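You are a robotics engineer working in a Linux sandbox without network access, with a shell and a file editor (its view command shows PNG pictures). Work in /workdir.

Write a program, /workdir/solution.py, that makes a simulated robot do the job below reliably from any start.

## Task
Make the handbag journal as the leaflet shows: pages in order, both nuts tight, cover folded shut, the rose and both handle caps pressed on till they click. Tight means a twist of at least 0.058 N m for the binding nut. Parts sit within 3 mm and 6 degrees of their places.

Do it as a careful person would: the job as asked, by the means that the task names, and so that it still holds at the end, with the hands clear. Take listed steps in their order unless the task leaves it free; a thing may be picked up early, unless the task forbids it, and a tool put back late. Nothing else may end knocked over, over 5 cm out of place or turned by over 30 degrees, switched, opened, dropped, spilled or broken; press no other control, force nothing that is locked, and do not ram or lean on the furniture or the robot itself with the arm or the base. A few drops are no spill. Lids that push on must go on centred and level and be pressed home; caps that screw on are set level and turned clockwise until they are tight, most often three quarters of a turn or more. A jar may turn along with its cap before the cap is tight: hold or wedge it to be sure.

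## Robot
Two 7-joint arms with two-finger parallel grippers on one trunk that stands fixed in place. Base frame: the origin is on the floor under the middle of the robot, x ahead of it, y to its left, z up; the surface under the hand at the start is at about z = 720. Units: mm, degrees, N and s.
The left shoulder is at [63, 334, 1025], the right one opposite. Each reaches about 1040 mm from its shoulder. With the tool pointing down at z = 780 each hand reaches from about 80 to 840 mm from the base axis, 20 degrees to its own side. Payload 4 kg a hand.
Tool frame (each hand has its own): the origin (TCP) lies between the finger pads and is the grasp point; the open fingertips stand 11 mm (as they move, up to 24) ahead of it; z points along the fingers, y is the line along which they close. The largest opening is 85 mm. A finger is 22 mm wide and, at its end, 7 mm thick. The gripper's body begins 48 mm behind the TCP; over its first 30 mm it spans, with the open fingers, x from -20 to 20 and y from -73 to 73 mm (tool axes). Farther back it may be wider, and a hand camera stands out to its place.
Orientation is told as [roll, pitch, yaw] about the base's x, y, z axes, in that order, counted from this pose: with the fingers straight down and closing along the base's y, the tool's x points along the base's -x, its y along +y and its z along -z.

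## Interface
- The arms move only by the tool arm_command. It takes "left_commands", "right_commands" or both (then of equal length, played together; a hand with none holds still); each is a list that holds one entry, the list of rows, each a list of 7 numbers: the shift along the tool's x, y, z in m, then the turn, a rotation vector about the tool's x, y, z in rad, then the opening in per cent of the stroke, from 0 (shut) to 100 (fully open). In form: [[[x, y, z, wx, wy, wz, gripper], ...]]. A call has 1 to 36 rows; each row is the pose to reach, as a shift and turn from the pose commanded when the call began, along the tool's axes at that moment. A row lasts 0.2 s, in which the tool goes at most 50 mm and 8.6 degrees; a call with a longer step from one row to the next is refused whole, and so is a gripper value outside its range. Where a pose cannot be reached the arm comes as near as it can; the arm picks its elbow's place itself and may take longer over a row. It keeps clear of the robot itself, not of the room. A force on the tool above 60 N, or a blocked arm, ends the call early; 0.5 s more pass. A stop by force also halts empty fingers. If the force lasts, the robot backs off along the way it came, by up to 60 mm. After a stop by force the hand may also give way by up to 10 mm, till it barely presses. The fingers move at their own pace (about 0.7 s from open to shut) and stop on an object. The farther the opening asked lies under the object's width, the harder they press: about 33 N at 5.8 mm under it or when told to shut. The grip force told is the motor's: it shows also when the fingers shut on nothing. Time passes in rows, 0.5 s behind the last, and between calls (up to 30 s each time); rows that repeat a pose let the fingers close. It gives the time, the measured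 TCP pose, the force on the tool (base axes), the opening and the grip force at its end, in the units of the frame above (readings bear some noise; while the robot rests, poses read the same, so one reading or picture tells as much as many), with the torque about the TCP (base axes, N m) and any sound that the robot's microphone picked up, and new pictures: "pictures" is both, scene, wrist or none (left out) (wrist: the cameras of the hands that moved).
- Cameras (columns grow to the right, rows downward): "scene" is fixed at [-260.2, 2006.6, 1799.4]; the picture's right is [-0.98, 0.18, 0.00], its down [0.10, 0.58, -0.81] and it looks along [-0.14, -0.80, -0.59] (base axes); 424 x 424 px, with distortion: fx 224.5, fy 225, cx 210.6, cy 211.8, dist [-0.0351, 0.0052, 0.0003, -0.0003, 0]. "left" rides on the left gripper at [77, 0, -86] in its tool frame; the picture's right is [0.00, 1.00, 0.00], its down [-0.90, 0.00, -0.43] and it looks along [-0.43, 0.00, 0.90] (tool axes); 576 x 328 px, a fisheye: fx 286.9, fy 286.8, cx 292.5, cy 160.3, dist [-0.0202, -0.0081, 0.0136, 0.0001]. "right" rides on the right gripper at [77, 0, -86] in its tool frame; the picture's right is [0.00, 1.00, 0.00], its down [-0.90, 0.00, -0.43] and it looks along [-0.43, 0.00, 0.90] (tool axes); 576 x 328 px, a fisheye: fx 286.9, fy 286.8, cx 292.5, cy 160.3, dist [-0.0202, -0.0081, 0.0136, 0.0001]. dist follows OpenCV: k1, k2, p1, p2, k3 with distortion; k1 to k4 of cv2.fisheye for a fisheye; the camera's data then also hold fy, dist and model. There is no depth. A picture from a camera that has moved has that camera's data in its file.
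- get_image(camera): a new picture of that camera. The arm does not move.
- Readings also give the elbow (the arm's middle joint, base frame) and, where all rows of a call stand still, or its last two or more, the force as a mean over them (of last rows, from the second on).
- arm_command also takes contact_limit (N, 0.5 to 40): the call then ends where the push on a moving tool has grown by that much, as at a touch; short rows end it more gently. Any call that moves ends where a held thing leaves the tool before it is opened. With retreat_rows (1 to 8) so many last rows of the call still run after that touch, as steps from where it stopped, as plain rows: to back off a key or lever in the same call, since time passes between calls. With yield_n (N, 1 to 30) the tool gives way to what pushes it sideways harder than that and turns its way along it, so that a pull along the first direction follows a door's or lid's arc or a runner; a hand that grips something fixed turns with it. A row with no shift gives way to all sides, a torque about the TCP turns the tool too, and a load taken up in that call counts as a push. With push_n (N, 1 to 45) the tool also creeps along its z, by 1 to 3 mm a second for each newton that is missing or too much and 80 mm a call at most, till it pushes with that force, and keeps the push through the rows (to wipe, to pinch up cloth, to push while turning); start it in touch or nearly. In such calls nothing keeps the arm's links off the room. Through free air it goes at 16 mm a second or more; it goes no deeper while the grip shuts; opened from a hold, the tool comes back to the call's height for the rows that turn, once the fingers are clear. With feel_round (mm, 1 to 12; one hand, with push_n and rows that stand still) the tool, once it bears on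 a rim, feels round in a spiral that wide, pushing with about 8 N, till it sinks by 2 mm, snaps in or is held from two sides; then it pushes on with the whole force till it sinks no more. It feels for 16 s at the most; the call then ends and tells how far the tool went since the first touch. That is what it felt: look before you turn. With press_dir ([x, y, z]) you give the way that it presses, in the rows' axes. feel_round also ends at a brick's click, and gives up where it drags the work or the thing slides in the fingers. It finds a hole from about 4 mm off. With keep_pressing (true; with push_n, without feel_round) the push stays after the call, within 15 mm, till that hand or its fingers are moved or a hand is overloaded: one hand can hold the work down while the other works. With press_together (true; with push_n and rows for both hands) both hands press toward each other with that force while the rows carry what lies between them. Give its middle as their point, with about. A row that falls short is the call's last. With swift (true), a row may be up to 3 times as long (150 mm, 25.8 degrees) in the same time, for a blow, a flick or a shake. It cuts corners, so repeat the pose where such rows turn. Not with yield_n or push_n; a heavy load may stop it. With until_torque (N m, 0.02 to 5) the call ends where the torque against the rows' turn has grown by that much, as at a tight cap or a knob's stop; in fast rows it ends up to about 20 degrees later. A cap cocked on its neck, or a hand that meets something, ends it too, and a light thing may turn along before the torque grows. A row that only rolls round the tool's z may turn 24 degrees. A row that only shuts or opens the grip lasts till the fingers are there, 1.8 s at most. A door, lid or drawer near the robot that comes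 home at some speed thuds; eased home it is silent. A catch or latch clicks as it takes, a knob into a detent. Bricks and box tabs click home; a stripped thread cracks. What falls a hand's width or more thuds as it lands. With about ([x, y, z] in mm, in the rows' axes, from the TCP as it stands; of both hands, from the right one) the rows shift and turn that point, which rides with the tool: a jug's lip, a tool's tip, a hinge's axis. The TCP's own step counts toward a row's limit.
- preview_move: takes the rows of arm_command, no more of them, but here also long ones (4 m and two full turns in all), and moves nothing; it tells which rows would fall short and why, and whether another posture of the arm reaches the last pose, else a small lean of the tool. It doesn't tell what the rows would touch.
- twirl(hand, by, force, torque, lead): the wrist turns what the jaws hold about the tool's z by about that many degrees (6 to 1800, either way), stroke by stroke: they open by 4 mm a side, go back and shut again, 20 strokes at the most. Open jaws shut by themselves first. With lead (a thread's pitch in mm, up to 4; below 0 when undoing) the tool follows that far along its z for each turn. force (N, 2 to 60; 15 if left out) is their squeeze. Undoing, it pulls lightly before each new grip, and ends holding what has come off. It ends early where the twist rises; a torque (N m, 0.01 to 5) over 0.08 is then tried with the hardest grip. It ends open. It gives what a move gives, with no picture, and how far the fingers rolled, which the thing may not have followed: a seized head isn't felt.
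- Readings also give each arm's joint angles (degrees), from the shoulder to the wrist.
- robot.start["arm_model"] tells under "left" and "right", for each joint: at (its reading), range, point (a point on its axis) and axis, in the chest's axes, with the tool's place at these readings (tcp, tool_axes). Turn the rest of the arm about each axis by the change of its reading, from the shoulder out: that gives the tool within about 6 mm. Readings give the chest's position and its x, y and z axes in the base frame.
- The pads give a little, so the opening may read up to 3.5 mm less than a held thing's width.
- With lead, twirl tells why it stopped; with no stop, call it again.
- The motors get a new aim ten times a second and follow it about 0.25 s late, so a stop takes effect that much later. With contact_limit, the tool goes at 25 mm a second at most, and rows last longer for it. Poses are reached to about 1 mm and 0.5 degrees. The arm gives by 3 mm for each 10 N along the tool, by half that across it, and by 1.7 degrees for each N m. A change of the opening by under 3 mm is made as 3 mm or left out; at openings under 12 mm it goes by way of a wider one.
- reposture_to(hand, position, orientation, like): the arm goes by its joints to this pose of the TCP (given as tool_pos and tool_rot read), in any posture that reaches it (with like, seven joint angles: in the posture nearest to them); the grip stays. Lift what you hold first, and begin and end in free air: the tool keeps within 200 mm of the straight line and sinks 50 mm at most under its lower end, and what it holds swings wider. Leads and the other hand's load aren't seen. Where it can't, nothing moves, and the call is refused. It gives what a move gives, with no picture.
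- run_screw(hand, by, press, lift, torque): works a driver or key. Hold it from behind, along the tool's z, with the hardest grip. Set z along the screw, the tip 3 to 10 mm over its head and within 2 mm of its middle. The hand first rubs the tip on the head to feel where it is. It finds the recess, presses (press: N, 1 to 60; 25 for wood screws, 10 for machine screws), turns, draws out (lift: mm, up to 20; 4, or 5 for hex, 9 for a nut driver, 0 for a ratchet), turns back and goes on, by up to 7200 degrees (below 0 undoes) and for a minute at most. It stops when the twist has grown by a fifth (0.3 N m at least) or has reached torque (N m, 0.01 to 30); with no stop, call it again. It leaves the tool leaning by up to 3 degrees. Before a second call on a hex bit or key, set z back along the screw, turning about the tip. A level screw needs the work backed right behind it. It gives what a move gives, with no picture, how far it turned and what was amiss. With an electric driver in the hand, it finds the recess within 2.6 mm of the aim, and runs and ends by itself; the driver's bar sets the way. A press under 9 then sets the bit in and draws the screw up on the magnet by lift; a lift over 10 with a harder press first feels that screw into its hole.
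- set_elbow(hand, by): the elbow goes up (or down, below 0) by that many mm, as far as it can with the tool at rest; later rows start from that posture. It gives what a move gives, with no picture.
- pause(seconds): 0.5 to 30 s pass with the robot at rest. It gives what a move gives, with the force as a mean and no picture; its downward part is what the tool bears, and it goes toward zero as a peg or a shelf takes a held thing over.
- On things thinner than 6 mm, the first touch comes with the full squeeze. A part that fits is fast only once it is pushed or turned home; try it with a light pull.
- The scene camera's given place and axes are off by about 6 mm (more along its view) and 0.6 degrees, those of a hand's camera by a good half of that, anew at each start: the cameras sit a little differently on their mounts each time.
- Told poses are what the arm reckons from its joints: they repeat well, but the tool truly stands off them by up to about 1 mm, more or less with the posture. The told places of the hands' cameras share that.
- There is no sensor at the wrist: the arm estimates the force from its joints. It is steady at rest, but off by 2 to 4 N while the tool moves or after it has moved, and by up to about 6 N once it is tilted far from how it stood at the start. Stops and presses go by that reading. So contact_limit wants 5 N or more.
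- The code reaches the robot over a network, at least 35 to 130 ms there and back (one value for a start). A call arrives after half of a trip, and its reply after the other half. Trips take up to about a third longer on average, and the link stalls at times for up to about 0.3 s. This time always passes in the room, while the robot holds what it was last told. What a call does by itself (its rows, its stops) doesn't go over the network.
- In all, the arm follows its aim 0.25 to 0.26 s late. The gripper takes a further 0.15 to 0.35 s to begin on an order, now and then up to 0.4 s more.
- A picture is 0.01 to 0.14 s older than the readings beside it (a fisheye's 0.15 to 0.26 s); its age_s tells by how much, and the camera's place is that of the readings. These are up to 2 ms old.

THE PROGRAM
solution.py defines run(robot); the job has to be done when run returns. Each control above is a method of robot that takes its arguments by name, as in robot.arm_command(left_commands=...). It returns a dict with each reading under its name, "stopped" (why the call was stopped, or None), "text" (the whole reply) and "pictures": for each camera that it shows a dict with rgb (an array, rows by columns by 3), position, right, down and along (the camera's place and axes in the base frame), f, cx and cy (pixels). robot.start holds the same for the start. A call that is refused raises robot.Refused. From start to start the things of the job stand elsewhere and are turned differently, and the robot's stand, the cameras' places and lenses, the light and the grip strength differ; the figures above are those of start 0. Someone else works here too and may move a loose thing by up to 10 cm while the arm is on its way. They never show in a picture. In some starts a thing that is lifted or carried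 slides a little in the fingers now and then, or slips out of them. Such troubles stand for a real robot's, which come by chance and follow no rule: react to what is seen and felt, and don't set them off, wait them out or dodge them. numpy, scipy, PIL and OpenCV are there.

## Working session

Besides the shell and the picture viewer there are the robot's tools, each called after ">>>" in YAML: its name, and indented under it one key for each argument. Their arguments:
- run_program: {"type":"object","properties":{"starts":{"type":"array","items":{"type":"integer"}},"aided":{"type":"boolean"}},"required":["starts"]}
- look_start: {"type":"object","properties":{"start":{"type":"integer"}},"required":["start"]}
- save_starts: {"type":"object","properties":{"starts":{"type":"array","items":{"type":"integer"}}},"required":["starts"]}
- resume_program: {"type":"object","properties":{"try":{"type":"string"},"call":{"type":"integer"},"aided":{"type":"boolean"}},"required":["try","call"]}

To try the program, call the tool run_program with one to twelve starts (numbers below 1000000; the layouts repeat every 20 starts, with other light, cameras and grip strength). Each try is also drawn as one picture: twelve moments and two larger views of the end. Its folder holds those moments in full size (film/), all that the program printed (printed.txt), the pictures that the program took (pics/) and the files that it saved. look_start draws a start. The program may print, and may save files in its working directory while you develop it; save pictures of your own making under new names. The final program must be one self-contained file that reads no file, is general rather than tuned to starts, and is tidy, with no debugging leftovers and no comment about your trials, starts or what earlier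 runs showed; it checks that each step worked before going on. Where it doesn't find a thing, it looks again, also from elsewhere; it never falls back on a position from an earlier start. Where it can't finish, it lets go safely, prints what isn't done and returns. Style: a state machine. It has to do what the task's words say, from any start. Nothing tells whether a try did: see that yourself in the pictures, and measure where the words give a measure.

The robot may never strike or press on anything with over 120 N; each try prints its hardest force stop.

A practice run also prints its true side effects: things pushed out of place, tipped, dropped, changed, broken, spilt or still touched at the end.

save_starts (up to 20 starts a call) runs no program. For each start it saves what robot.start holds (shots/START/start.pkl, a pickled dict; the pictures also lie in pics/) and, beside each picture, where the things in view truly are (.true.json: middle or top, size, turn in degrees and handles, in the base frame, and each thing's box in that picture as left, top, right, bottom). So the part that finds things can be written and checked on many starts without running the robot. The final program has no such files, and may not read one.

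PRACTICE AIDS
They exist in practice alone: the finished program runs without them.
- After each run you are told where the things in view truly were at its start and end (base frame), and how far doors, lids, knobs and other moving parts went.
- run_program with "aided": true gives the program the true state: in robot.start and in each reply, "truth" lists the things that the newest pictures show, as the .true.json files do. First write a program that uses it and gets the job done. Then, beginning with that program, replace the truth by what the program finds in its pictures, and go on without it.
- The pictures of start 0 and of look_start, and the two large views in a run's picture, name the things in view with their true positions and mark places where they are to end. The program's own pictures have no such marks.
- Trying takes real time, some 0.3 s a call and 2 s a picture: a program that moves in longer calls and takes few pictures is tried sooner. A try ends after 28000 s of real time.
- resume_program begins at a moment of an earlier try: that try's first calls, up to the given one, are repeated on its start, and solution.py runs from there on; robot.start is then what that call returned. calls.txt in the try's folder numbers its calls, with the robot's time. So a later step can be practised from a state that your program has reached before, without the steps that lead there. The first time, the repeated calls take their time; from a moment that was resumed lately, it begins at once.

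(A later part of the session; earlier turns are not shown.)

```bash
cd /workdir; cat src/g_bench.py
```

```text
# ---------------------------------------------------------------- finding and handling things

class State(Enum):
    SURVEY = "finding the cover and the pressing block"
    SEAT_COVER = "laying the cover on the block"
    CALIBRATE = "measuring the cameras against the cover"
    STACK_PAGES = "stacking the pages"
    SET_NUTS = "setting the nuts on their posts"
    TIGHTEN_NUTS = "tightening the nuts"
    MAKE_ROOM = "making room to fold"
    FOLD_FRONT = "folding the front panel"
    FOLD_FLAP = "folding the flap"
    PRESS_ROSE = "pressing the rose on"
    LAY_HANDLE = "laying the handle on its pins"
    PRESS_CAPS = "pressing the caps on"
    CHECK = "checking the finished journal"
    DONE = "done"


ACROSS = (165.0, 180.0, 195.0)      # yaws at which the picture's long side lies along the bench
FLAP_V = 32.0                       # where along its width the flap is folded and held


class Bench:
    """What is known of the things on the bench, and the skills to find, take and press them."""

    def __init__(self, robot):
        self.robot = robot
        self.left, self.right = Arm(robot, "left"), Arm(robot, "right")
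        self.block = self.cover = self.handle = self.handle_view = None
        self.calibrated = self.creased = self.folded = self.clasped = False
        self.unchecked = False      # a part was carried toward its place, and may or may not be there
        self.pages, self.colours = {}, {}
        self.leads = {NUT: [], ROSE: [], CAP: []}
        self.refuted = []           # leads that were followed up in vain

    def use(self, arm):
        """Gets the other arm out of the way, unless it is holding the cover down."""
        other = self.right if arm is self.left else self.left
        if not other.pressing:
            other.park()
        return arm

    def on_cover(self, arm, point=(0, 0, 0)):
        """The cover's pose, shifted to a point of it, as an arm measures it."""
        return arm.bias @ self.cover @ pose(point)

    def seat(self):
        return self.block @ flat((SEAT_ON_BLOCK, 0, CARD))

    def sweep(self, arm, *first):
        """Points to look at: where the arm last let go, some others, and then the whole bench from there outward."""
        first = [point for point in (arm.let_go_at, *first) if point is not None]
        columns = (320, 60) if self.right.pressing else (320, 30, -240)
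        rest = [self.block[:3, 3] + (x, arm.side * y, 0) for y in columns for x in (-140, 45)]
        return first + (sorted(rest, key=lambda point: norm(point - first[0])) if first else rest)

    # -- the cover

    def fit_open(self, view, guess, sigma=ANY_WAY):
        """The open cover's pose near a guess, or None. Once the front panel is creased, it no longer lies flat."""
        return fit_cover(view, guess, sigma, (-137, 0 if self.creased else 175))

    def overview(self, point):
        return self.use(self.left).look(point, 265, ACROSS, aside=0.3)

    def find_cover(self):
        """Looks for the open cover, at its last place first."""
        points = [vec(x, y, BLOCK_Z) for x in (560, 400) for y in (100, 350, -150)]
        if self.cover is not None:
            points.insert(0, apply(self.cover, (20, 0, 0)))
        for point in points:
            view = self.overview(point)
            cover, score = spot_cover(view)
            cover = self.fit_open(view, cover) if score > (0.2 if self.creased else 0.33) else None
            if cover is not None:
                self.cover = cover
                return view
        raise Trouble("the cover was not found")

    def find_block(self, view):
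        """Looks again from over where the block seems to be, till it is in the middle of the picture."""
        for aside, least in ((-200, 0.38), (200, 0.38), (0, 0.38), (0, 0.31)):
            for _ in range(3):
                block, score = spot_block(view, self.cover)
                if score < 0.3:
                    break
                if abs(block[1, 3] - view.position[1]) < 45 and score > least:
                    self.block = block
                    self.left.fence = self.right.fence = block[0, 3] + 125
                    return
                view = self.overview(block[:3, 3])
            view = self.overview(vec(*self.cover[:2, 3], BLOCK_Z) + (0, aside, 0))
        raise Trouble("the pressing block was not found")

    def track(self, arm, view, reach=12):
        """Brings the cover's pose up to date from a close picture; tells whether that showed it."""
        guess = self.on_cover(arm)
        cover = fit_bag(view, guess, self.clasped, reach) if self.folded else self.fit_open(view, guess, ON_LEVEL)
        if cover is not None:
            self.cover = inverse(arm.bias) @ cover
        return cover is not None

    def look_at_cover(self, arm, point, height, yaws, aside=0.2):
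        """A picture of a point of the cover, with its pose brought up to date; looks from higher up if need be."""
        for rise, reach in ((0, 12), (80, 110), (0, 12)):
            view = arm.look(self.on_cover(arm, point)[:3, 3], height + rise, yaws, aside)
            if self.track(arm, view, reach) and not rise:
                return view
        raise Trouble("the cover is not where it was", None if self.folded else State.SEAT_COVER)

    def bag_view(self):
        """A picture of the folded bag and its handle from above, with the bag's pose brought up to date."""
        return self.look_at_cover(self.use(self.right), HANDLE_SEAT[:3, 3], 175, [-90], aside=0.1)

    # -- pages and handle

    def sweep_for_pages(self, stances):
        """Yields, after each picture, all that has looked like a page at some heights and tilts so far."""
        arm, finds = self.use(self.left), []
        for point in self.sweep(arm, *(self.block[:3, 3] + (-165, y, 0) for y in (95, -95))):
            view = arm.look(point, 250, ACROSS)
            finds += [find for z, tilt in stances for find in spot_pages(view, z, tilt)]
            finds = [self.without_glare(find) for find in distinct(finds, 20)]
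            yield finds

    def find_pages(self):
        """Finds all the pages, and notes how their colours look in this light."""
        for finds in self.sweep_for_pages([(PAGE_Z, 0)]):
            if len(finds) >= len(PAGE_ORDER):
                for name, index in name_colours([colour for *_, colour in finds], PAGE_COLOURS, PAGE_ORDER).items():
                    _, self.pages[name], self.colours[name] = finds[index]
                return
        raise Trouble("the pages were not found")

    def find_page(self, name):
        """Finds a page that is no longer where it was."""
        taken = [self.on_cover(self.left, (PAGE_SEAT, 0, 0)), *self.pages.values()]
        for finds in self.sweep_for_pages([(PAGE_Z + rise, 8) for rise in (-6, 4, 16)]):
            for _, page, colour in finds:
                if self.may_be(name, colour) and all(norm((page - other)[:2, 3]) > 15 for other in taken):
                    return page
        self.unchecked = True
        raise Trouble(f"the {name} page was not found")

    def may_be(self, name, colour):
        """Whether a colour suits a page nearly as well as it suits any."""
        errors = {page: norm(tint(colour) - tint(known)) for page, known in self.colours.items()}
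        return errors[name] < min(errors.values()) + 0.22

    def without_glare(self, find):
        """A page that shows white from afar is looked at closely, as its colour may be drowned."""
        quality, page, colour = find
        if colour.min() < 235 or quality == np.inf:
            return find
        view = self.left.look(page[:3, 3], 135, aside=0.4)
        return np.inf, page, page_colour(view, page)

    def find_handle(self):
        """Looks for the handle, at its last place first; tells whether it was found."""
        arm = self.use(self.right)
        last = None if self.handle is None else apply(self.handle, HANDLE_MIDDLE)
        for point in self.sweep(arm, last, *(self.block[:3, 3] + (20, y, 0) for y in (-300, -150))):
            view = self.handle_view = arm.look(point, 240, ACROSS)
            for z, sigma in ((BLOCK_Z + 2, ANY_WAY), (BLOCK_Z + 20, (30, 30, 15, 15, 15, 30))):
                handle, score = spot_handle(view, z, lambda grid: under_cover(self.cover, grid) & (not self.folded))
                self.handle = fit_handle([view], handle, sigma) if score > 0.4 else None
                if self.handle is not None:
                    return True
        return False

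    def take_handle(self, place):
        """Takes the handle near the apex of its arc, where the fingers have room and a place for it is in reach."""
        arm, doubt = self.right, 0 if self.calibrated else 9
        grid, busy = clutter(self.handle_view, BLOCK_Z)
        options = []
        for run in BEAD_PITCH * np.arange(-5, 6):
            bead, along = bead_at(run)
            sunk = np.clip((BLOCK_Z + 2.5 - apply(self.handle, bead)[2]) / 2, 0, 1)
            for yaw in (0, 180):
                hold = pose(bead + UP * (finger_reach(2 * BEAD_RADIUS) - 5), tool(heading(along) + yaw))
                cost = arm.awkward(self.handle @ hold) + arm.awkward(place @ hold) + abs(run) / 5
                options.append((cost + sunk * self.fouling(grid, busy, BEAD_RADIUS, self.handle @ hold), hold))
        _, hold = min(options, key=lambda option: option[0])
        view = arm.shoot(raised(self.handle @ hold, 45), place @ hold, opening=28 + doubt)
        handle = fit_handle([view, self.handle_view] if self.calibrated else [view], self.handle)
        if handle is None:
            raise Trouble("the handle is not where it was")
        self.handle = handle
        arm.pick(handle, raised(handle @ hold, -doubt), 2 * BEAD_RADIUS, 0, clear=16 + 2 * doubt, slack=5 + 2 * doubt)

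    def crowding(self, handle, height):
        """Whether the handle lies on the cover's seat, or higher than a height where the flap is hooked."""
        u, v, z = apply(inverse(self.seat()) @ handle, BEADS[:, 0]).T
        return ((u > -165) & (u < 200) & (abs(v) < 78) | (u > -225) & (abs(v - FLAP_V) < 28) & (z > height)).any()

    def clear_handle(self, height):
        """Moves the handle away from the block if it is in the way; tells whether it was."""
        if not self.find_handle() or not self.crowding(self.handle, height):
            return False
        place = at_height(levelled(self.handle), BOARD_Z + BEAD_RADIUS)
        while self.crowding(moved(place, 12 * self.block[:3, 0]), -np.inf):
            place = moved(place, -5 * self.block[:3, 0])
        arm = self.right
        self.take_handle(place)
        arm.travel(arm.putting(at_height(place, BLOCK_Z + BEAD_RADIUS + 4)), height=790)
        arm.touch(arm.putting(at_height(place, BLOCK_Z + BEAD_RADIUS)))
        arm.release()
        self.handle = place
        return True

    # -- nuts, rose and caps

    def arm_for(self, kind):
        return self.use(self.right if kind is CAP else self.left)

    def loose(self, point, view=None):
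        """Whether a loose part may lie at a point: not on the leaflet, nor at or behind a post or an eyelet."""
        fittings = apply(self.cover, POST_POINTS if self.folded else [*POST_POINTS, *EYELETS])
        if view is not None:
            fittings = view.on_plane(view.pixel(fittings), point)
        return point[0] < self.block[0, 3] + 135 and np.linalg.norm((fittings - point)[:, :2], axis=1).min() > 9

    def note_leads(self, arm, view, kind):
        """Adds what a picture shows to the leads. Those far across the bench, or tried in vain, count for less."""
        leads = []
        for clue, spot in spot_parts(view, kind):
            if self.loose(spot[:3, 3], view) and norm(spot[:3, 3] - arm.shoulder) < 900:
                guesses = [kind.lying(spot[:3, 3], *stance) for stance in ROUGH_STANCES]
                shape = max(locate([view], guess, kind.shape, 3)[1] for guess in guesses)
                doubt = (0.4 * under_cover(self.cover, spot[:3, 3])
                         + 0.3 * (arm.side * (self.block - spot)[1, 3] > 110)
                         + 0.1 * min(3, sum(norm((spot - old)[:2, 3]) < 10 for old in self.refuted)))
                leads.append((min(clue, 0.7) + shape - doubt, spot))
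        self.leads[kind] = distinct(self.leads[kind] + leads, 12)

    def inspect(self, arm, kind, lead):
        """Looks closely at a lead from two sides, and at both ends if it is tipped; gives the part and the views."""
        views = [arm.look(lead[:3, 3], 150)]
        spots = [spot[:3, 3] for _, spot in spot_parts(views[0], kind) if norm((spot - lead)[:2, 3]) < 14]
        if spots:
            views.append(arm.look(spots[0], 145, arm.yaw + vec(-120, -90, 90, 120), aside=0.5))
            part, score = fit_part(views, kind, spots[0])
            if score > 0.22 and kind.suits(views, kind.middle(part)) and self.loose(part[:3, 3]):
                if 10 < tilt_of(part) < 170 or score < 0.4:
                    views += [arm.look(kind.middle(part), 145, heading(part[:3, 2]) + end + vec(-20, 0, 20), aside=0.75)
                              for end in (0, 180)]
                    part, score = fit_part(views, kind, spots[0])
                if score + weakest_side(views, kind, part) > (0.54 if kind is NUT else 0.45):
                    return part, views
        self.refuted.append(lead)
        self.note_leads(arm, views[0], kind)
        return None

    def find_part(self, kind):
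        """Follows up the leads for a kind of part, sweeping the bench for more; the find stays the first lead.

        Weak leads, and places where grasps came to nothing, are left till last.
        """
        arm, earlier = self.arm_for(kind), len(self.refuted)
        points = self.sweep(arm)
        for count, point in enumerate([None, *points]):
            if point is not None:
                self.note_leads(arm, arm.look(point, 230, ACROSS), kind)
            last = count == len(points)
            while self.leads[kind] and self.leads[kind][0][0] > (0.3 if last else 1.1 if count < 2 else 0.95):
                lead, refuted = self.leads[kind].pop(0)[1], self.refuted[earlier:]
                if len(refuted) > 15 or any(norm((lead - other)[:2, 3]) < 8 for other in refuted):
                    continue
                if not last and sum(norm((lead - grasp)[:2, 3]) < 14 for grasp in arm.fumbles) > 2:
                    self.leads[kind].append((0.31, lead))
                    continue
                found = self.inspect(arm, kind, lead)
                if found:
                    self.leads[kind].insert(0, (2.0, pose(kind.middle(found[0]))))
                    return found
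        raise Trouble(f"no loose {kind.name} was found")

    def take_part(self, arm, kind, part, views, grasp, *later):
        """Looks once more from just over a grasp, and takes the part."""
        view = arm.shoot(raised(grasp, 32), *later, opening=2 * kind.radius + 16)
        seen, score = locate([view], part, kind.shape, 3, 0.25)
        if score < 0.25:
            arm.fumbles.append(grasp)
            raise Trouble(f"the {kind.name} is not where it was")
        if gap(seen, part)[0] < 1.2:
            seen, _ = fit_edges([view, *views], seen, kind.shape, (3, 3, 2, 0, 0, 0), (0.8,))
        arm.pick(seen, moved(grasp, (seen - part)[:3, 3]), 2 * kind.radius, kind.squeeze,
                 clear=kind.height + 2, slack=3 if tilt_of(part) < 10 else 7)

    def restage(self, kind, part, views):
        """Sets a part down on a free spot nearby, turned as far toward upright as one grasp allows."""
        arm, tilt = self.arm_for(kind), tilt_of(part)
        middle, floor = kind.middle(part), kind.lowest(part)
        around = obstacles(views[0], vec(*middle[:2], floor + 5))
        options = []
        for direction in [heading(part[:3, 2])] if 10 < tilt < 170 else ALL_YAWS:
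            for camera, lean in ((camera, lean) for camera in (180, 0) for lean in (-20, -10, 0, 10, 20, 26)):
                tip = vec(*middle[:2], floor + 1 + 11 * np.sin(np.radians(abs(lean)))) - toward(direction) * lean / 10
                grasp = (pose(tip, tool(direction + camera, toward(direction + 90) * lean))
                         @ pose(-UP * finger_reach(2 * kind.radius)))
                by = min(tilt, lean + (10 if not camera else 44 if tilt < 100 else 54))
                short = max(0, tilt - by - (25 if tilt < 120 else 100))
                cost = self.cramped(arm, grasp) + self.fouling(*around, kind.radius, grasp)
                options.append((cost + abs(lean - tilt / 4) / 4 + 2 * short, grasp, toward(direction + 90) * -by))
        _, grasp, righting = min(options, key=lambda option: option[0])
        stance = turn(righting) @ part[:3, :3]
        grid, busy = clutter(views[0], floor)
        u, v, _ = np.moveaxis(apply(inverse(self.seat()), grid), -1, 0)
        cost = (ndimage.maximum_filter(blur(busy, 4), 35) + ((abs(u) < 230) & (abs(v) < 105))
                + np.linalg.norm(grid - middle, axis=2) / 300
                - np.linalg.norm(grid - arm.shoulder, axis=2).clip(0, 440) / 150)
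        spot = grid[np.unravel_index(cost.argmin(), cost.shape)]
        hold = inverse(part) @ grasp

        def trouble_at(place):
            again = pose(spot, turn(swing(UP, place[:3, 2]) / 4) @ TOOL_DOWN)
            return (self.cramped(arm, place @ hold) + (tilt_of(place) > 40) * arm.strain(again)
                    + max(0, 430 - norm(apply(place @ hold, WRIST) - arm.shoulder)) / 5)

        place = min((pose(spot, turn(UP * yaw) @ stance) for yaw in ALL_YAWS), key=trouble_at)
        place = raised(place, TABLE_Z - 1 - kind.lowest(place))
        self.take_part(arm, kind, part, views, grasp)
        arm.travel(arm.putting(raised(place, 25)), height=800)
        arm.touch(arm.putting(place))
        self.leads[kind][0] = (2.0, pose(kind.middle(arm.load())))
        arm.release(14)

    def cramped(self, arm, target):
        """A cost for an awkward pose, and for one that brings the hand's body low over the cover."""
        u, v, z = apply(inverse(self.cover) @ target, HAND_HULL).T
        return arm.awkward(target) + 2 * np.max((50 - z)[(abs(u) < 110) & (abs(v) < 100)], initial=0)

    @staticmethod
    def fouling(grid, busy, radius, grasp):
        """A cost for whatever shows where the fingers would come down beside a thing of a radius."""
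        centre = apply(grasp, UP * finger_reach(2 * radius))
        along, across, _ = np.moveaxis(abs((grid - centre) @ turn(UP * heading(grasp[:3, 1]))), -1, 0)
        under = (across < 13) & (along > radius + 4) & (along < radius + 19)
        return 150 * busy[under].sum() / (under.sum() + 1)

    def holds(self, arm, kind, seats):
        """The ways (cost, place, hold) to hold a part at some seats, each a place on the cover, pitch and offset."""
        ways = [(abs(pitch) / 2, place, kind.hold(pitch, offset)) for place, pitch, offset in seats]
        return [(cost + arm.awkward(self.on_cover(arm) @ place @ hold), place, hold) for cost, place, hold in ways]

    def fetch(self, kind, seats):
        """Takes a loose part for the most convenient of some seats, and gives that seat's place on the cover."""
        for _ in range(8):
            part, views = self.find_part(kind)
            if tilt_of(part) < 10:
                break
            self.restage(kind, part, views)
        else:
            raise Trouble(f"the {kind.name} would not stand upright")
        arm = self.arm_for(kind)
        around = obstacles(views[0], apply(part, UP * 5))
        turns = [flat(part[:3, 3], yaw) for yaw in ALL_YAWS]
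        options = [(cost + self.fouling(*around, kind.radius, turned @ hold) + arm.awkward(turned @ hold)
                    + abs(arm.winding(turned @ hold) - arm.winding(self.on_cover(arm) @ place @ hold)) / 60,
                    turned, hold, place)
                   for cost, place, hold in self.holds(arm, kind, seats) for turned in turns]
        _, part, hold, place = min(options, key=lambda option: option[0])
        self.take_part(arm, kind, part, views, part @ hold)
        return place

    def bring(self, arm, kind, place, top, height):
        """Carries the held part over the top of a post, and lowers it toward its place on the cover.

        It climbs on the way, and has a height once it is near the cover.
        """
        def over():
            return arm.putting(self.on_cover(arm) @ at_height(place, top + 35))

        away = (arm.aim - self.cover)[:3, 3] * (1, 1, 0)
        if norm(away) > 170:
            near = at_height(pose(self.cover[:3, 3] + 135 * unit(away), over()[:3, :3]), height)
            arm.travel(near, over(), height=arm.aim[2, 3] + BLOCK_Z + 14 - arm.load()[2, 3])
        for _ in range(2):
            view = arm.shoot(over(), height=height)
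            part = fit_held(view, kind, arm.load())
            if part is None or abs(np.dot((part - arm.load())[:3, 3], arm.pose[:3, 0])) > 1.5:
                raise Trouble(f"the {kind.name} has slid in the fingers")
            arm.held = inverse(arm.pose) @ part
            if not self.track(arm, view):
                if self.clasped:
                    self.bag_view()
                else:
                    self.look_at_cover(arm, place[:3, 3], 170, arm.yaw + vec(-30, 0, 30))
                arm.travel(over(), height=height)
            base = self.on_cover(arm) @ at_height(place, 0)
            arm.settle(arm.putting(raised(base, top + 6)), step=15)
            self.unchecked = True
            arm.touch(*(arm.putting(raised(base, z)) for z in (top + 2, place[2, 3] - 0.5)))
            if self.foot(arm) > top - 2:
                arm.push(9, feel_round=2.5)
                arm.push(3)
            if arm.clicked or self.foot(arm) < top - 2 and norm((arm.load() - base)[:2, 3]) < kind.radius - 1.5:
                self.leads[kind].pop(0)
                return
            self.unchecked = False
        raise Trouble(f"the {kind.name} did not go on its post")

    def foot(self, arm):
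        """The held part's height over the back panel."""
        return (inverse(self.on_cover(arm)) @ arm.load())[2, 3]

    def press_on(self, kind, seats, top, height):
        """Sets a part on its post and presses till it clicks: in the fingers first, then from on top."""
        arm = self.arm_for(kind)
        arm.clicked = False
        if not self.unchecked:
            self.bring(arm, kind, self.fetch(kind, seats), top, height)
            arm.press_home((12, 19, 25))
            arm.release(6, rise=kind.height + 12)
        elif not self.right.pressing:
            self.bag_view()
        if not arm.clicked:
            _, place, hold = min(self.holds(arm, kind, seats), key=lambda option: option[0])
            rise = (finger_reach(0) - apply(inverse(hold), UP * kind.height)[2]) / -hold[2, 2]
            tips = raised(self.on_cover(arm) @ place @ hold, rise)
            arm.travel(raised(tips, 14), height=height, opening=0)
            arm.settle(raised(tips, 10))
            arm.touch(raised(tips, 8), raised(tips, -6))
            self.unchecked = arm.pose[2, 3] > tips[2, 3] - 1
            if self.unchecked:
                arm.press_home((22, 30, 38, 45))
            arm.go(raised(arm.aim, 25), step=10)
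        if not arm.clicked:
            raise Trouble(f"the {kind.name} did not click")
        self.unchecked = False

    # -- holding and folding the cover

    def finger(self, arm, u, v, z, width=0.0, outer=True, lean=49):
        """The leant hand whose lower finger has its tip's inner or outer corner at a point of the cover."""
        return (self.on_cover(arm, (u, v, z)) @ pose((0, 0, 0), tool(90, (0, arm.side * lean, 0)))
                @ pose((0, arm.side * (width / 2 + 4 * outer), -finger_reach(width))))

    def corner(self, arm):
        """Where on the cover the shut fingers' lower corner is."""
        return apply(inverse(self.on_cover(arm)) @ arm.pose, (0, -4 * arm.side, finger_reach(0)))

    def hold_down(self, u, v):
        """Holds the open cover on the block with the right hand's shut fingers."""
        arm = self.right
        arm.travel(self.finger(arm, u, v, 12), height=790, opening=0)
        if not arm.touch(self.finger(arm, u, v, -4)) or abs(self.corner(arm)[2]) > 3:
            raise Trouble("the fingers did not come down on the cover")
        arm.hold(12)

    def lead_panel(self, arm, v, width, path):
        """Leads a panel along a path: the angles of its strip and of itself, and the finger's place on it."""
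        strip = SPINE_WIDTH if arm.side > 0 else STRIP_WIDTH
        points = [vec(SPINE_HINGE, -CARD / 2, 0) + strip * toward(first) + run * toward(second)
                  + CARD / 2 * toward(second - 90) for first, second, run in path]
        arm.go(*(self.finger(arm, arm.side * u, v, z, width, outer=second > 130)
                 for (u, z, _), (_, second, _) in zip(points, path)), step=8, opening=width, loaded=True)

    def hook_panel(self, arm, v, width, end):
        """Feels for the board, and slides the lower finger just over it, under a panel that overhangs the block."""
        def at(depth, z):
            return self.finger(arm, end - arm.side * depth, v, z, width, outer=False)

        arm.travel(at(-9, 20), opening=width)
        arm.settle(at(-9, 3), step=6)
        arm.touch(at(-9, -8))
        low = np.clip((arm.pose - at(-9, 0))[2, 3] + 1.0, -5, -2.8)
        arm.go(at(-8, low), rest=2)
        free = arm.force
        arm.go(at(3, low), at(6, low + 0.5), at(9, 0), at(12, 4), step=2.5, rest=2)
        if norm((arm.force - free)[:2]) > 7:
            arm.go(at(-9, 4), step=5)
            raise Trouble("the finger did not get under the panel")

    def close_panel(self, arm, v, width, last, height, places):
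        """Shuts the fingers over a panel, comes down on it from a height, and wipes along it through some places.

        The strip leans in too far as it is led; the wipe draws the panel back till its eyelet drops over the post.
        """
        for opening in np.linspace(width, 0, int(width / 25) + 2)[1:]:
            self.lead_panel(arm, v, opening, [last])
        arm.go(self.finger(arm, places[0], v, height), step=3)
        if not arm.touch(self.finger(arm, places[0], v, 19)):
            raise Trouble("the panel did not come along")
        arm.push(7, rows=3)
        arm.push(9, *((u - self.corner(arm)[0]) * self.cover[:3, 0] for u in places[1:]), rows=4)
```

```bash
cd /workdir; cat src/f_arm.py; cat src/b_kit.py
```

```text
# ---------------------------------------------------------------- the arms

class Trouble(Exception):
    """A step did not go as it should; back names an earlier state that has to be done again."""

    def __init__(self, message, back=None):
        super().__init__(message)
        self.back = back


TRAVEL_Z = 815.0
CARRY_Z = 835.0      # a held thing clears the folded bag
STROKE = 85.0
WRIST = vec(0, 0, -310)
ALL_YAWS = np.arange(0, 360, 15.0)
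HAND_HULL = np.array([(102, y, z) for y in (-25, 25) for z in (-70, -110)]
                     + [(x, y, -48) for x in (-20, 20) for y in (-73, 73)]
                     + [55 * toward(angle) + UP * z for angle in ALL_YAWS for z in (-130, -310)])


class Arm:
    """One arm: its measured pose, the pose last commanded, its camera and what it holds."""

    def __init__(self, robot, name):
        self.robot, self.name = robot, name
        self.side = 1 if name == "left" else -1
        self.shoulder = (np.array(robot.start["chest position"])
                         + robot.start["arm_model"][name]["point"][1])
        self.correction = np.zeros(7)
        self.bias = np.eye(4)    # turns a true pose into the one that this arm measures
        self.fence = np.inf      # x of the leaflet's foot
        self.held = None         # a held thing's pose in the tool frame
        self.origin = None       # the tool pose in which it was picked up
        self.let_go_at = None    # where it was lost or put back after trouble
        self.fumbles = []        # grasps that came to nothing
        self.pressing = False    # the fingers hold the cover down
        self.clicked = False
        self.opening = STROKE
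        self.adopt(robot.start)

    def read(self, reply):
        self.reply = reply
        angles = Rotation.from_euler("xyz", reply[self.name + "_tool_rot"], degrees=True)
        self.pose = pose(reply[self.name + "_tool_pos"], angles.as_matrix() @ TOOL_DOWN)
        self.width = reply[self.name + "_width"]
        self.joints = reply[self.name + "_joint angles"]
        self.force = vec(*reply[self.name + "_wrist_force"])
        self.clicked |= any(sound in reply.get("text", "").partition("heard:")[2] for sound in ("snap", "click"))

    def adopt(self, reply):
        """Takes the measured pose as the commanded one, after a call that found its own way."""
        self.read(reply)
        self.aim = self.pose
        wound = self.bearing(self.pose) - 180 - self.side * self.joints[6]
        self.yaw = wound + wrap(yaw_and_lean(self.pose)[0] - wound)

    def view(self):
        return View(self.reply["pictures"][self.name], self.pose, self.width, self.correction)

    def load(self):
        """Where the held thing is."""
        return self.pose @ self.held

    def putting(self, place):
        """The tool pose that brings the held thing to a place."""
        return place @ inverse(self.held)

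    def slips(self, pitches, rolls=(0,)):
        """Poses to which the held thing may have slid: turned about the closing line or across it, and sunk."""
        tip = apply(self.pose, UP * (finger_reach(self.width) - 4))
        return [raised(pivoted(self.load(), tip, self.pose[:3, :3] @ (roll, pitch, 0)), -sunk)
                for pitch in pitches for roll in rolls for sunk in (0, 2.5)]

    # -- which poses suit the arm

    def bearing(self, target):
        """The direction of the forearm as the leant tool sees it; the last joint turns from there."""
        reach = apply(target, WRIST) - self.shoulder
        bend = np.arccos(np.clip((norm(reach) ** 2 + 314 ** 2 - 421 ** 2) / (628 * norm(reach)), -1, 1))
        slope = min(bend - np.arcsin(unit(reach)[2]), 1.2)
        forearm = toward(heading(reach)) * np.cos(slope) - UP * np.sin(slope)
        return heading(turn(-yaw_and_lean(target)[1]) @ forearm)

    def strain(self, target):
        """By how many mm the wrist would be outside its comfortable distance from the shoulder."""
        distance = norm(apply(target, WRIST) - self.shoulder)
        return max(0.0, distance - 712, 275 - distance)

    def awkward(self, target):
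        """A cost for strain, for a wrist near its stop, a hand near the leaflet and a grasp that has failed."""
        x, _, z = apply(target, HAND_HULL).T
        room = abs(wrap(yaw_and_lean(target)[0] - self.bearing(target)))
        failed = sum(norm((target - old)[:3, 3]) < 8 and abs(target[:3, 1] @ old[:3, 1]) > 0.9 for old in self.fumbles)
        return (self.strain(target) * (1 + self.strain(target) / 15) + 2 * max(0, 30 - room) + 25 * failed
                + max(0, (x - 0.36 * (z - TABLE_Z)).max() - self.fence))

    def effort(self, target):
        return self.awkward(target) + norm(yaw_and_lean(target)[1]) / 4 + abs(self.winding(target) - self.yaw) / 40

    def eased(self, target, point):
        """The pose, leant about a point as little as brings it into comfortable reach."""
        axis = unit(np.cross(UP, point - self.shoulder))
        for angle in sorted(range(-45, 46, 2), key=abs):
            if self.strain(target) == 0:
                break
            leant = pivoted(target, point, axis * angle)
            if self.strain(leant) == 0:
                return leant
        return target

    def winding(self, *targets):
        """The yaw of the first target, in the turn that leaves the wrist most room for them all."""
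        yaws = np.unwrap([yaw_and_lean(target)[0] for target in targets], period=360)
        offsets = np.unwrap([yaw - self.bearing(target) for yaw, target in zip(yaws, targets)], period=360)
        middle = (offsets.min() + offsets.max()) / 2
        return yaws[0] + wrap(middle + 180) - 180 - middle

    # -- moves

    def play(self, rows, loaded=False, **options):
        """Runs rows (pose, yaw in full turns); gives why they stopped early, or None.

        loaded says that the tool presses on something and so stands off its commanded pose.
        """
        while rows:
            batch, rows = rows[:36], rows[36:]
            steps = [inverse(self.aim) @ row for row, _ in batch]
            commands = [[*map(float, s[:3, 3] / 1000), *map(float, np.radians(rotvec_of(s))),
                         self.opening / STROKE * 100] for s in steps]
            extra = {k: v for k, v in options.items() if not (rows and k == "pictures")}
            reply = self.robot.arm_command(**{self.name + "_commands": [commands]}, **extra)
            self.read(reply)
            self.aim, self.yaw = batch[-1]
            stopped = reply["stopped"] or ("out of reach" if "out of reach" in reply["text"] else None)
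            distance, angle = gap(self.aim, self.pose)
            if stopped or not loaded and (distance > 2 or angle > 1):
                self.adopt(reply)
            if stopped:
                return stopped
        return None

    def move(self, *targets, opening=None, step=45.0, yaw=None, rest=0, **options):
        """Goes through the targets in straight lines; yaw names the last one's yaw in full turns."""
        if opening is not None:
            self.opening = float(np.clip(opening, 0, STROKE))
        rows = []
        position, (_, lean), angle = self.aim[:3, 3], yaw_and_lean(self.aim), self.yaw
        for target in targets:
            new_angle, new_lean = yaw_and_lean(target)
            near = angle if yaw is None or target is not targets[-1] else yaw
            new_angle = near + wrap(new_angle - near)
            count = int(np.ceil(max(norm(target[:3, 3] - position) / step, 1,
                                    np.hypot(new_angle - angle, 1.3 * norm(new_lean - lean)) / 7.5)))
            for k in np.arange(1, count + 1) / count:
                row_angle = angle + k * (new_angle - angle)
                rows.append((pose(position + k * (target[:3, 3] - position),
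                                  tool(row_angle, lean + k * (new_lean - lean))), row_angle))
            position, lean, angle = target[:3, 3], new_lean, new_angle
        return self.play(rows + (rows[-1:] or [(self.aim, self.yaw)]) * rest, **options)

    def go(self, *targets, **options):
        """A move that must get there."""
        stopped = self.move(*targets, **options)
        if stopped:
            raise Trouble(f"the {self.name} arm stopped: {stopped}")

    def roll(self, by, **options):
        """Turns the upright tool about its axis in the fastest rows; clockwise is below 0."""
        angles = np.linspace(0, by, int(np.ceil(abs(by) / 23.5)) + 1)[1:]
        return self.play([(self.aim @ flat((0, 0, 0), -angle), self.yaw + angle) for angle in angles], **options)

    def settle(self, target, **options):
        """Goes to a pose, so that the next move takes out what the motors leave over."""
        self.go(target, rest=1, **options)
        self.aim = self.pose

    def travel(self, target, *later, height=TRAVEL_Z, opening=None, **options):
        """Goes up, across and down to a pose, with the wrist turned to suit the later poses too."""
        height = max(height, min(self.aim[2, 3], target[2, 3]))
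        if self.aim[2, 3] < height - 1:
            self.go(at_height(self.aim, height), step=20)
        self.pressing = False
        above = at_height(target, max(height, target[2, 3]))
        low = target[2, 3] < height
        self.go(above, yaw=self.winding(target, *later), opening=opening, step=45 if self.held is None else 25,
                **({} if low else options))
        if low:
            self.go(target, step=20, **options)

    def shoot(self, target=None, *later, **options):
        """A picture from a pose, taken once the arm has come to rest."""
        if target is None:
            self.go(rest=1, pictures="wrist")
        else:
            self.travel(target, *later, rest=3, pictures="wrist", **options)
        return self.view()

    def look(self, point, height, yaws=ALL_YAWS, aside=0.2):
        """A picture of a point from a height over it, with the camera aside by a share of that height."""
        poses = [self.eased(pose(point + UP * (height - 86) + toward(yaw) * (77 - aside * height), tool(yaw)), point)
                 for yaw in yaws]
        return self.shoot(min(poses, key=self.effort), opening=STROKE if self.held is None else None)

    def grip(self, opening):
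        self.move(opening=opening, rest=1, loaded=True)

    def touch(self, *targets):
        """Moves gently down through some poses; tells whether something was met on the way.

        The force is only an estimate, so a stop counts once it has come twice at the same height.
        """
        stop = np.inf
        while True:
            ahead = [target for target in targets[:-1] if target[2, 3] < self.pose[2, 3]]
            stopped = self.move(*ahead, targets[-1], step=2.0, contact_limit=6.0)
            if stopped and "force" not in stopped and "blocked" not in stopped:
                raise Trouble(f"the {self.name} arm stopped: {stopped}")
            if self.pose[2, 3] > min(stop - 0.7, np.inf if stopped else targets[-1][2, 3] + 1.8):
                self.adopt(self.reply)
                return True
            if not stopped:
                return False
            stop = self.pose[2, 3]

    def push(self, force, *shifts, rows=10, **options):
        """Presses straight down with a force, and wipes through some shifts from where the tool is."""
        self.move(*(moved(self.aim, shift) for shift in shifts), step=1.5, rest=rows, push_n=force,
                  press_dir=[float(c) for c in -self.aim[2, :3]], **options)
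        self.adopt(self.reply)

    def hold(self, force):
        """Presses straight down, and goes on pressing while the other hand works."""
        self.push(force, rows=6, keep_pressing=True)
        self.pressing = True

    def press_home(self, forces):
        """Presses harder and harder till it clicks, and eases off."""
        for force in forces:
            if not self.clicked:
                self.push(force)
        self.push(3, rows=5)

    def pick(self, thing, grasp, width, squeeze, clear, slack):
        """Takes a thing of a width from a height clear over its grasp; the floor may be slack higher than thought."""
        advance = finger_reach(width) - finger_reach(self.opening)      # the fingertips come down as they close
        self.fumbles.append(grasp)
        self.settle(raised(grasp, clear + 3), step=20)
        floor = self.touch(raised(grasp, clear), raised(grasp, -advance))
        if self.pose[2, 3] > grasp[2, 3] + slack:
            raise Trouble("the fingers met something before they were round the part")
        self.go(raised(self.aim, advance + 0.8 * floor))
        self.grip(squeeze)
        if not width - 3.5 < self.width < width + 2 or self.width < squeeze + 0.5:
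            raise Trouble("the fingers did not close on the part")
        self.fumbles.pop()
        self.held, self.origin, self.let_go_at = inverse(self.pose) @ thing, self.pose, None

    def release(self, by=10.0, rise=45.0):
        self.held = None
        self.grip(self.width + by)
        self.go(raised(self.aim, rise), step=12)

    def withdraw(self):
        """After trouble: puts back what is still held, and lifts the hand clear."""
        self.adopt(self.reply)
        if self.held is not None:
            if self.width > self.opening + 0.5:
                self.travel(raised(self.origin, 20), height=max(self.aim[2, 3] + 10, CARRY_Z))
                self.touch(self.origin)
                self.fumbles.append(self.origin)
            self.let_go_at = vec(*self.load()[:2, 3], BLOCK_Z)
        if self.held is not None or self.aim[2, 3] < TRAVEL_Z and not self.pressing:
            self.release(6)

    def park(self):
        if self.side * self.aim[1, 3] < 480 or self.aim[2, 3] < 880:
            yaw = np.clip(self.yaw, -280, -80)
            self.travel(pose((400, 520 * self.side, 900), tool(yaw)), height=860, opening=STROKE)

    def straighten(self):
        """Brings the arm into its usual posture, with the elbow over the line to the hand."""
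        if self.joints[1] < 0 or abs(self.joints[2]) > 100:
            target = pose((450, self.pose[1, 3], max(1000, self.pose[2, 3] - 50)), tool(-90))
            azimuth = heading(target[:3, 3] - self.shoulder)
            self.adopt(self.robot.reposture_to(
                hand=self.name, position=[float(c) for c in target[:3, 3]], orientation=[0, 0, -90],
                like=[-self.side * azimuth, 35, 0, 95, 0, 50, self.side * (azimuth - 90)]))

# ---------------------------------------------------------------- the kit

TABLE_Z = 720.0
BOARD_Z = TABLE_Z + 6
BLOCK_Z = BOARD_Z + 8
BLOCK_SIZE = (231.0, 160.0)
CARD = 1.6

# The cover's frame: origin on top of the back panel's middle, x toward the front panel.
SPINE_HINGE, SPINE_WIDTH, FRONT_LENGTH = 51.0, 26.0, 98.0
STRIP_HINGE, STRIP_WIDTH, FLAP_LENGTH = -51.0, 28.0, 58.0
HALF_OUTLINE = [(175, 50.5), (77, 76.5), (51, 76.5), (-18, 59), (-23.5, 76.5), (-43.5, 76.5),
                (-46, 51), (-79, 50), (-130, 47), (-137, 39)]
COVER_OUTLINE = np.array(HALF_OUTLINE + [(x, -y) for x, y in HALF_OUTLINE[::-1]], float)
FRONT_EYELET, FLAP_EYELET = 149.6, -107.6
CLASP_POST, CLASP_HEIGHT = vec(-22, 0, 0), 35.5
BINDING_POSTS, BINDING_HEIGHT = (vec(39, 35, 0), vec(39, -35, 0)), 22.5
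EAR_PINS, PIN_HEIGHT = (vec(-34, 68, 0), vec(-34, -68, 0)), 15.0
EYELETS = (vec(FRONT_EYELET, 0, 0), vec(FLAP_EYELET, 0, 0))
POST_POINTS = [post + UP * z for posts, height in (([CLASP_POST], CLASP_HEIGHT), (BINDING_POSTS, BINDING_HEIGHT),
                                                   (EAR_PINS, PIN_HEIGHT))
               for post in posts for z in np.linspace(0, height + 3, 4)]
SEAT_ON_BLOCK = -17.0

# The print: a lattice of rings and daisies, laid out afresh on each panel (from x, to x, a ring).
PRINT_PITCH = 31.0
PRINT_PANELS = ((-137, -79, (-109.7, 11.15)), (-79, -51, (-51.0, 42.2)), (-51, 51, (-42.0, 46.9)),
                (51, 77, (77.0, 16.6)), (77, 175, (82.9, 47.6)))

# A page's frame: origin on top of its middle, x toward the holes.
PAGE_COLOURS = {"kraft": (215, 170, 112), "yellow": (229, 200, 90), "green": (128, 201, 154),
                "cream": (246, 242, 223), "pink": (251, 199, 212)}
PAGE_ORDER = ("kraft", "yellow", "green", "cream", "pink")
PAGE_WIDTH, PAGE_LENGTH, PAGE_THICK = 54.0, 112.0, 3.0
PAGE_HOLES, PAGE_HOLE_RADIUS = (vec(18, 35, 0), vec(18, -35, 0)), 3.1
PAGE_SEAT = 21.0
PAGE_Z = BLOCK_Z + PAGE_THICK

# The handle's frame: origin midway between its eyelets' centres, x away from its arc.
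HANDLE_RADIUS, HANDLE_LEG, EYELET_THICK = 68.0, 30.0, 6.0
BEAD_RADIUS, BEAD_PITCH = 4.5, 9.2
HANDLE_APEX = vec(-HANDLE_RADIUS - HANDLE_LEG, 0, 0)
HANDLE_SEAT = flat((EAR_PINS[0][0], 0, EYELET_THICK / 2))

# Heights of a part's foot over the back panel.
NUT_LOOSE, NUT_TIGHT, ROSE_HOME, CAP_HOME = 19.0, 15.0, 28.3, 6.0
NUT_PITCH = 0.8
```

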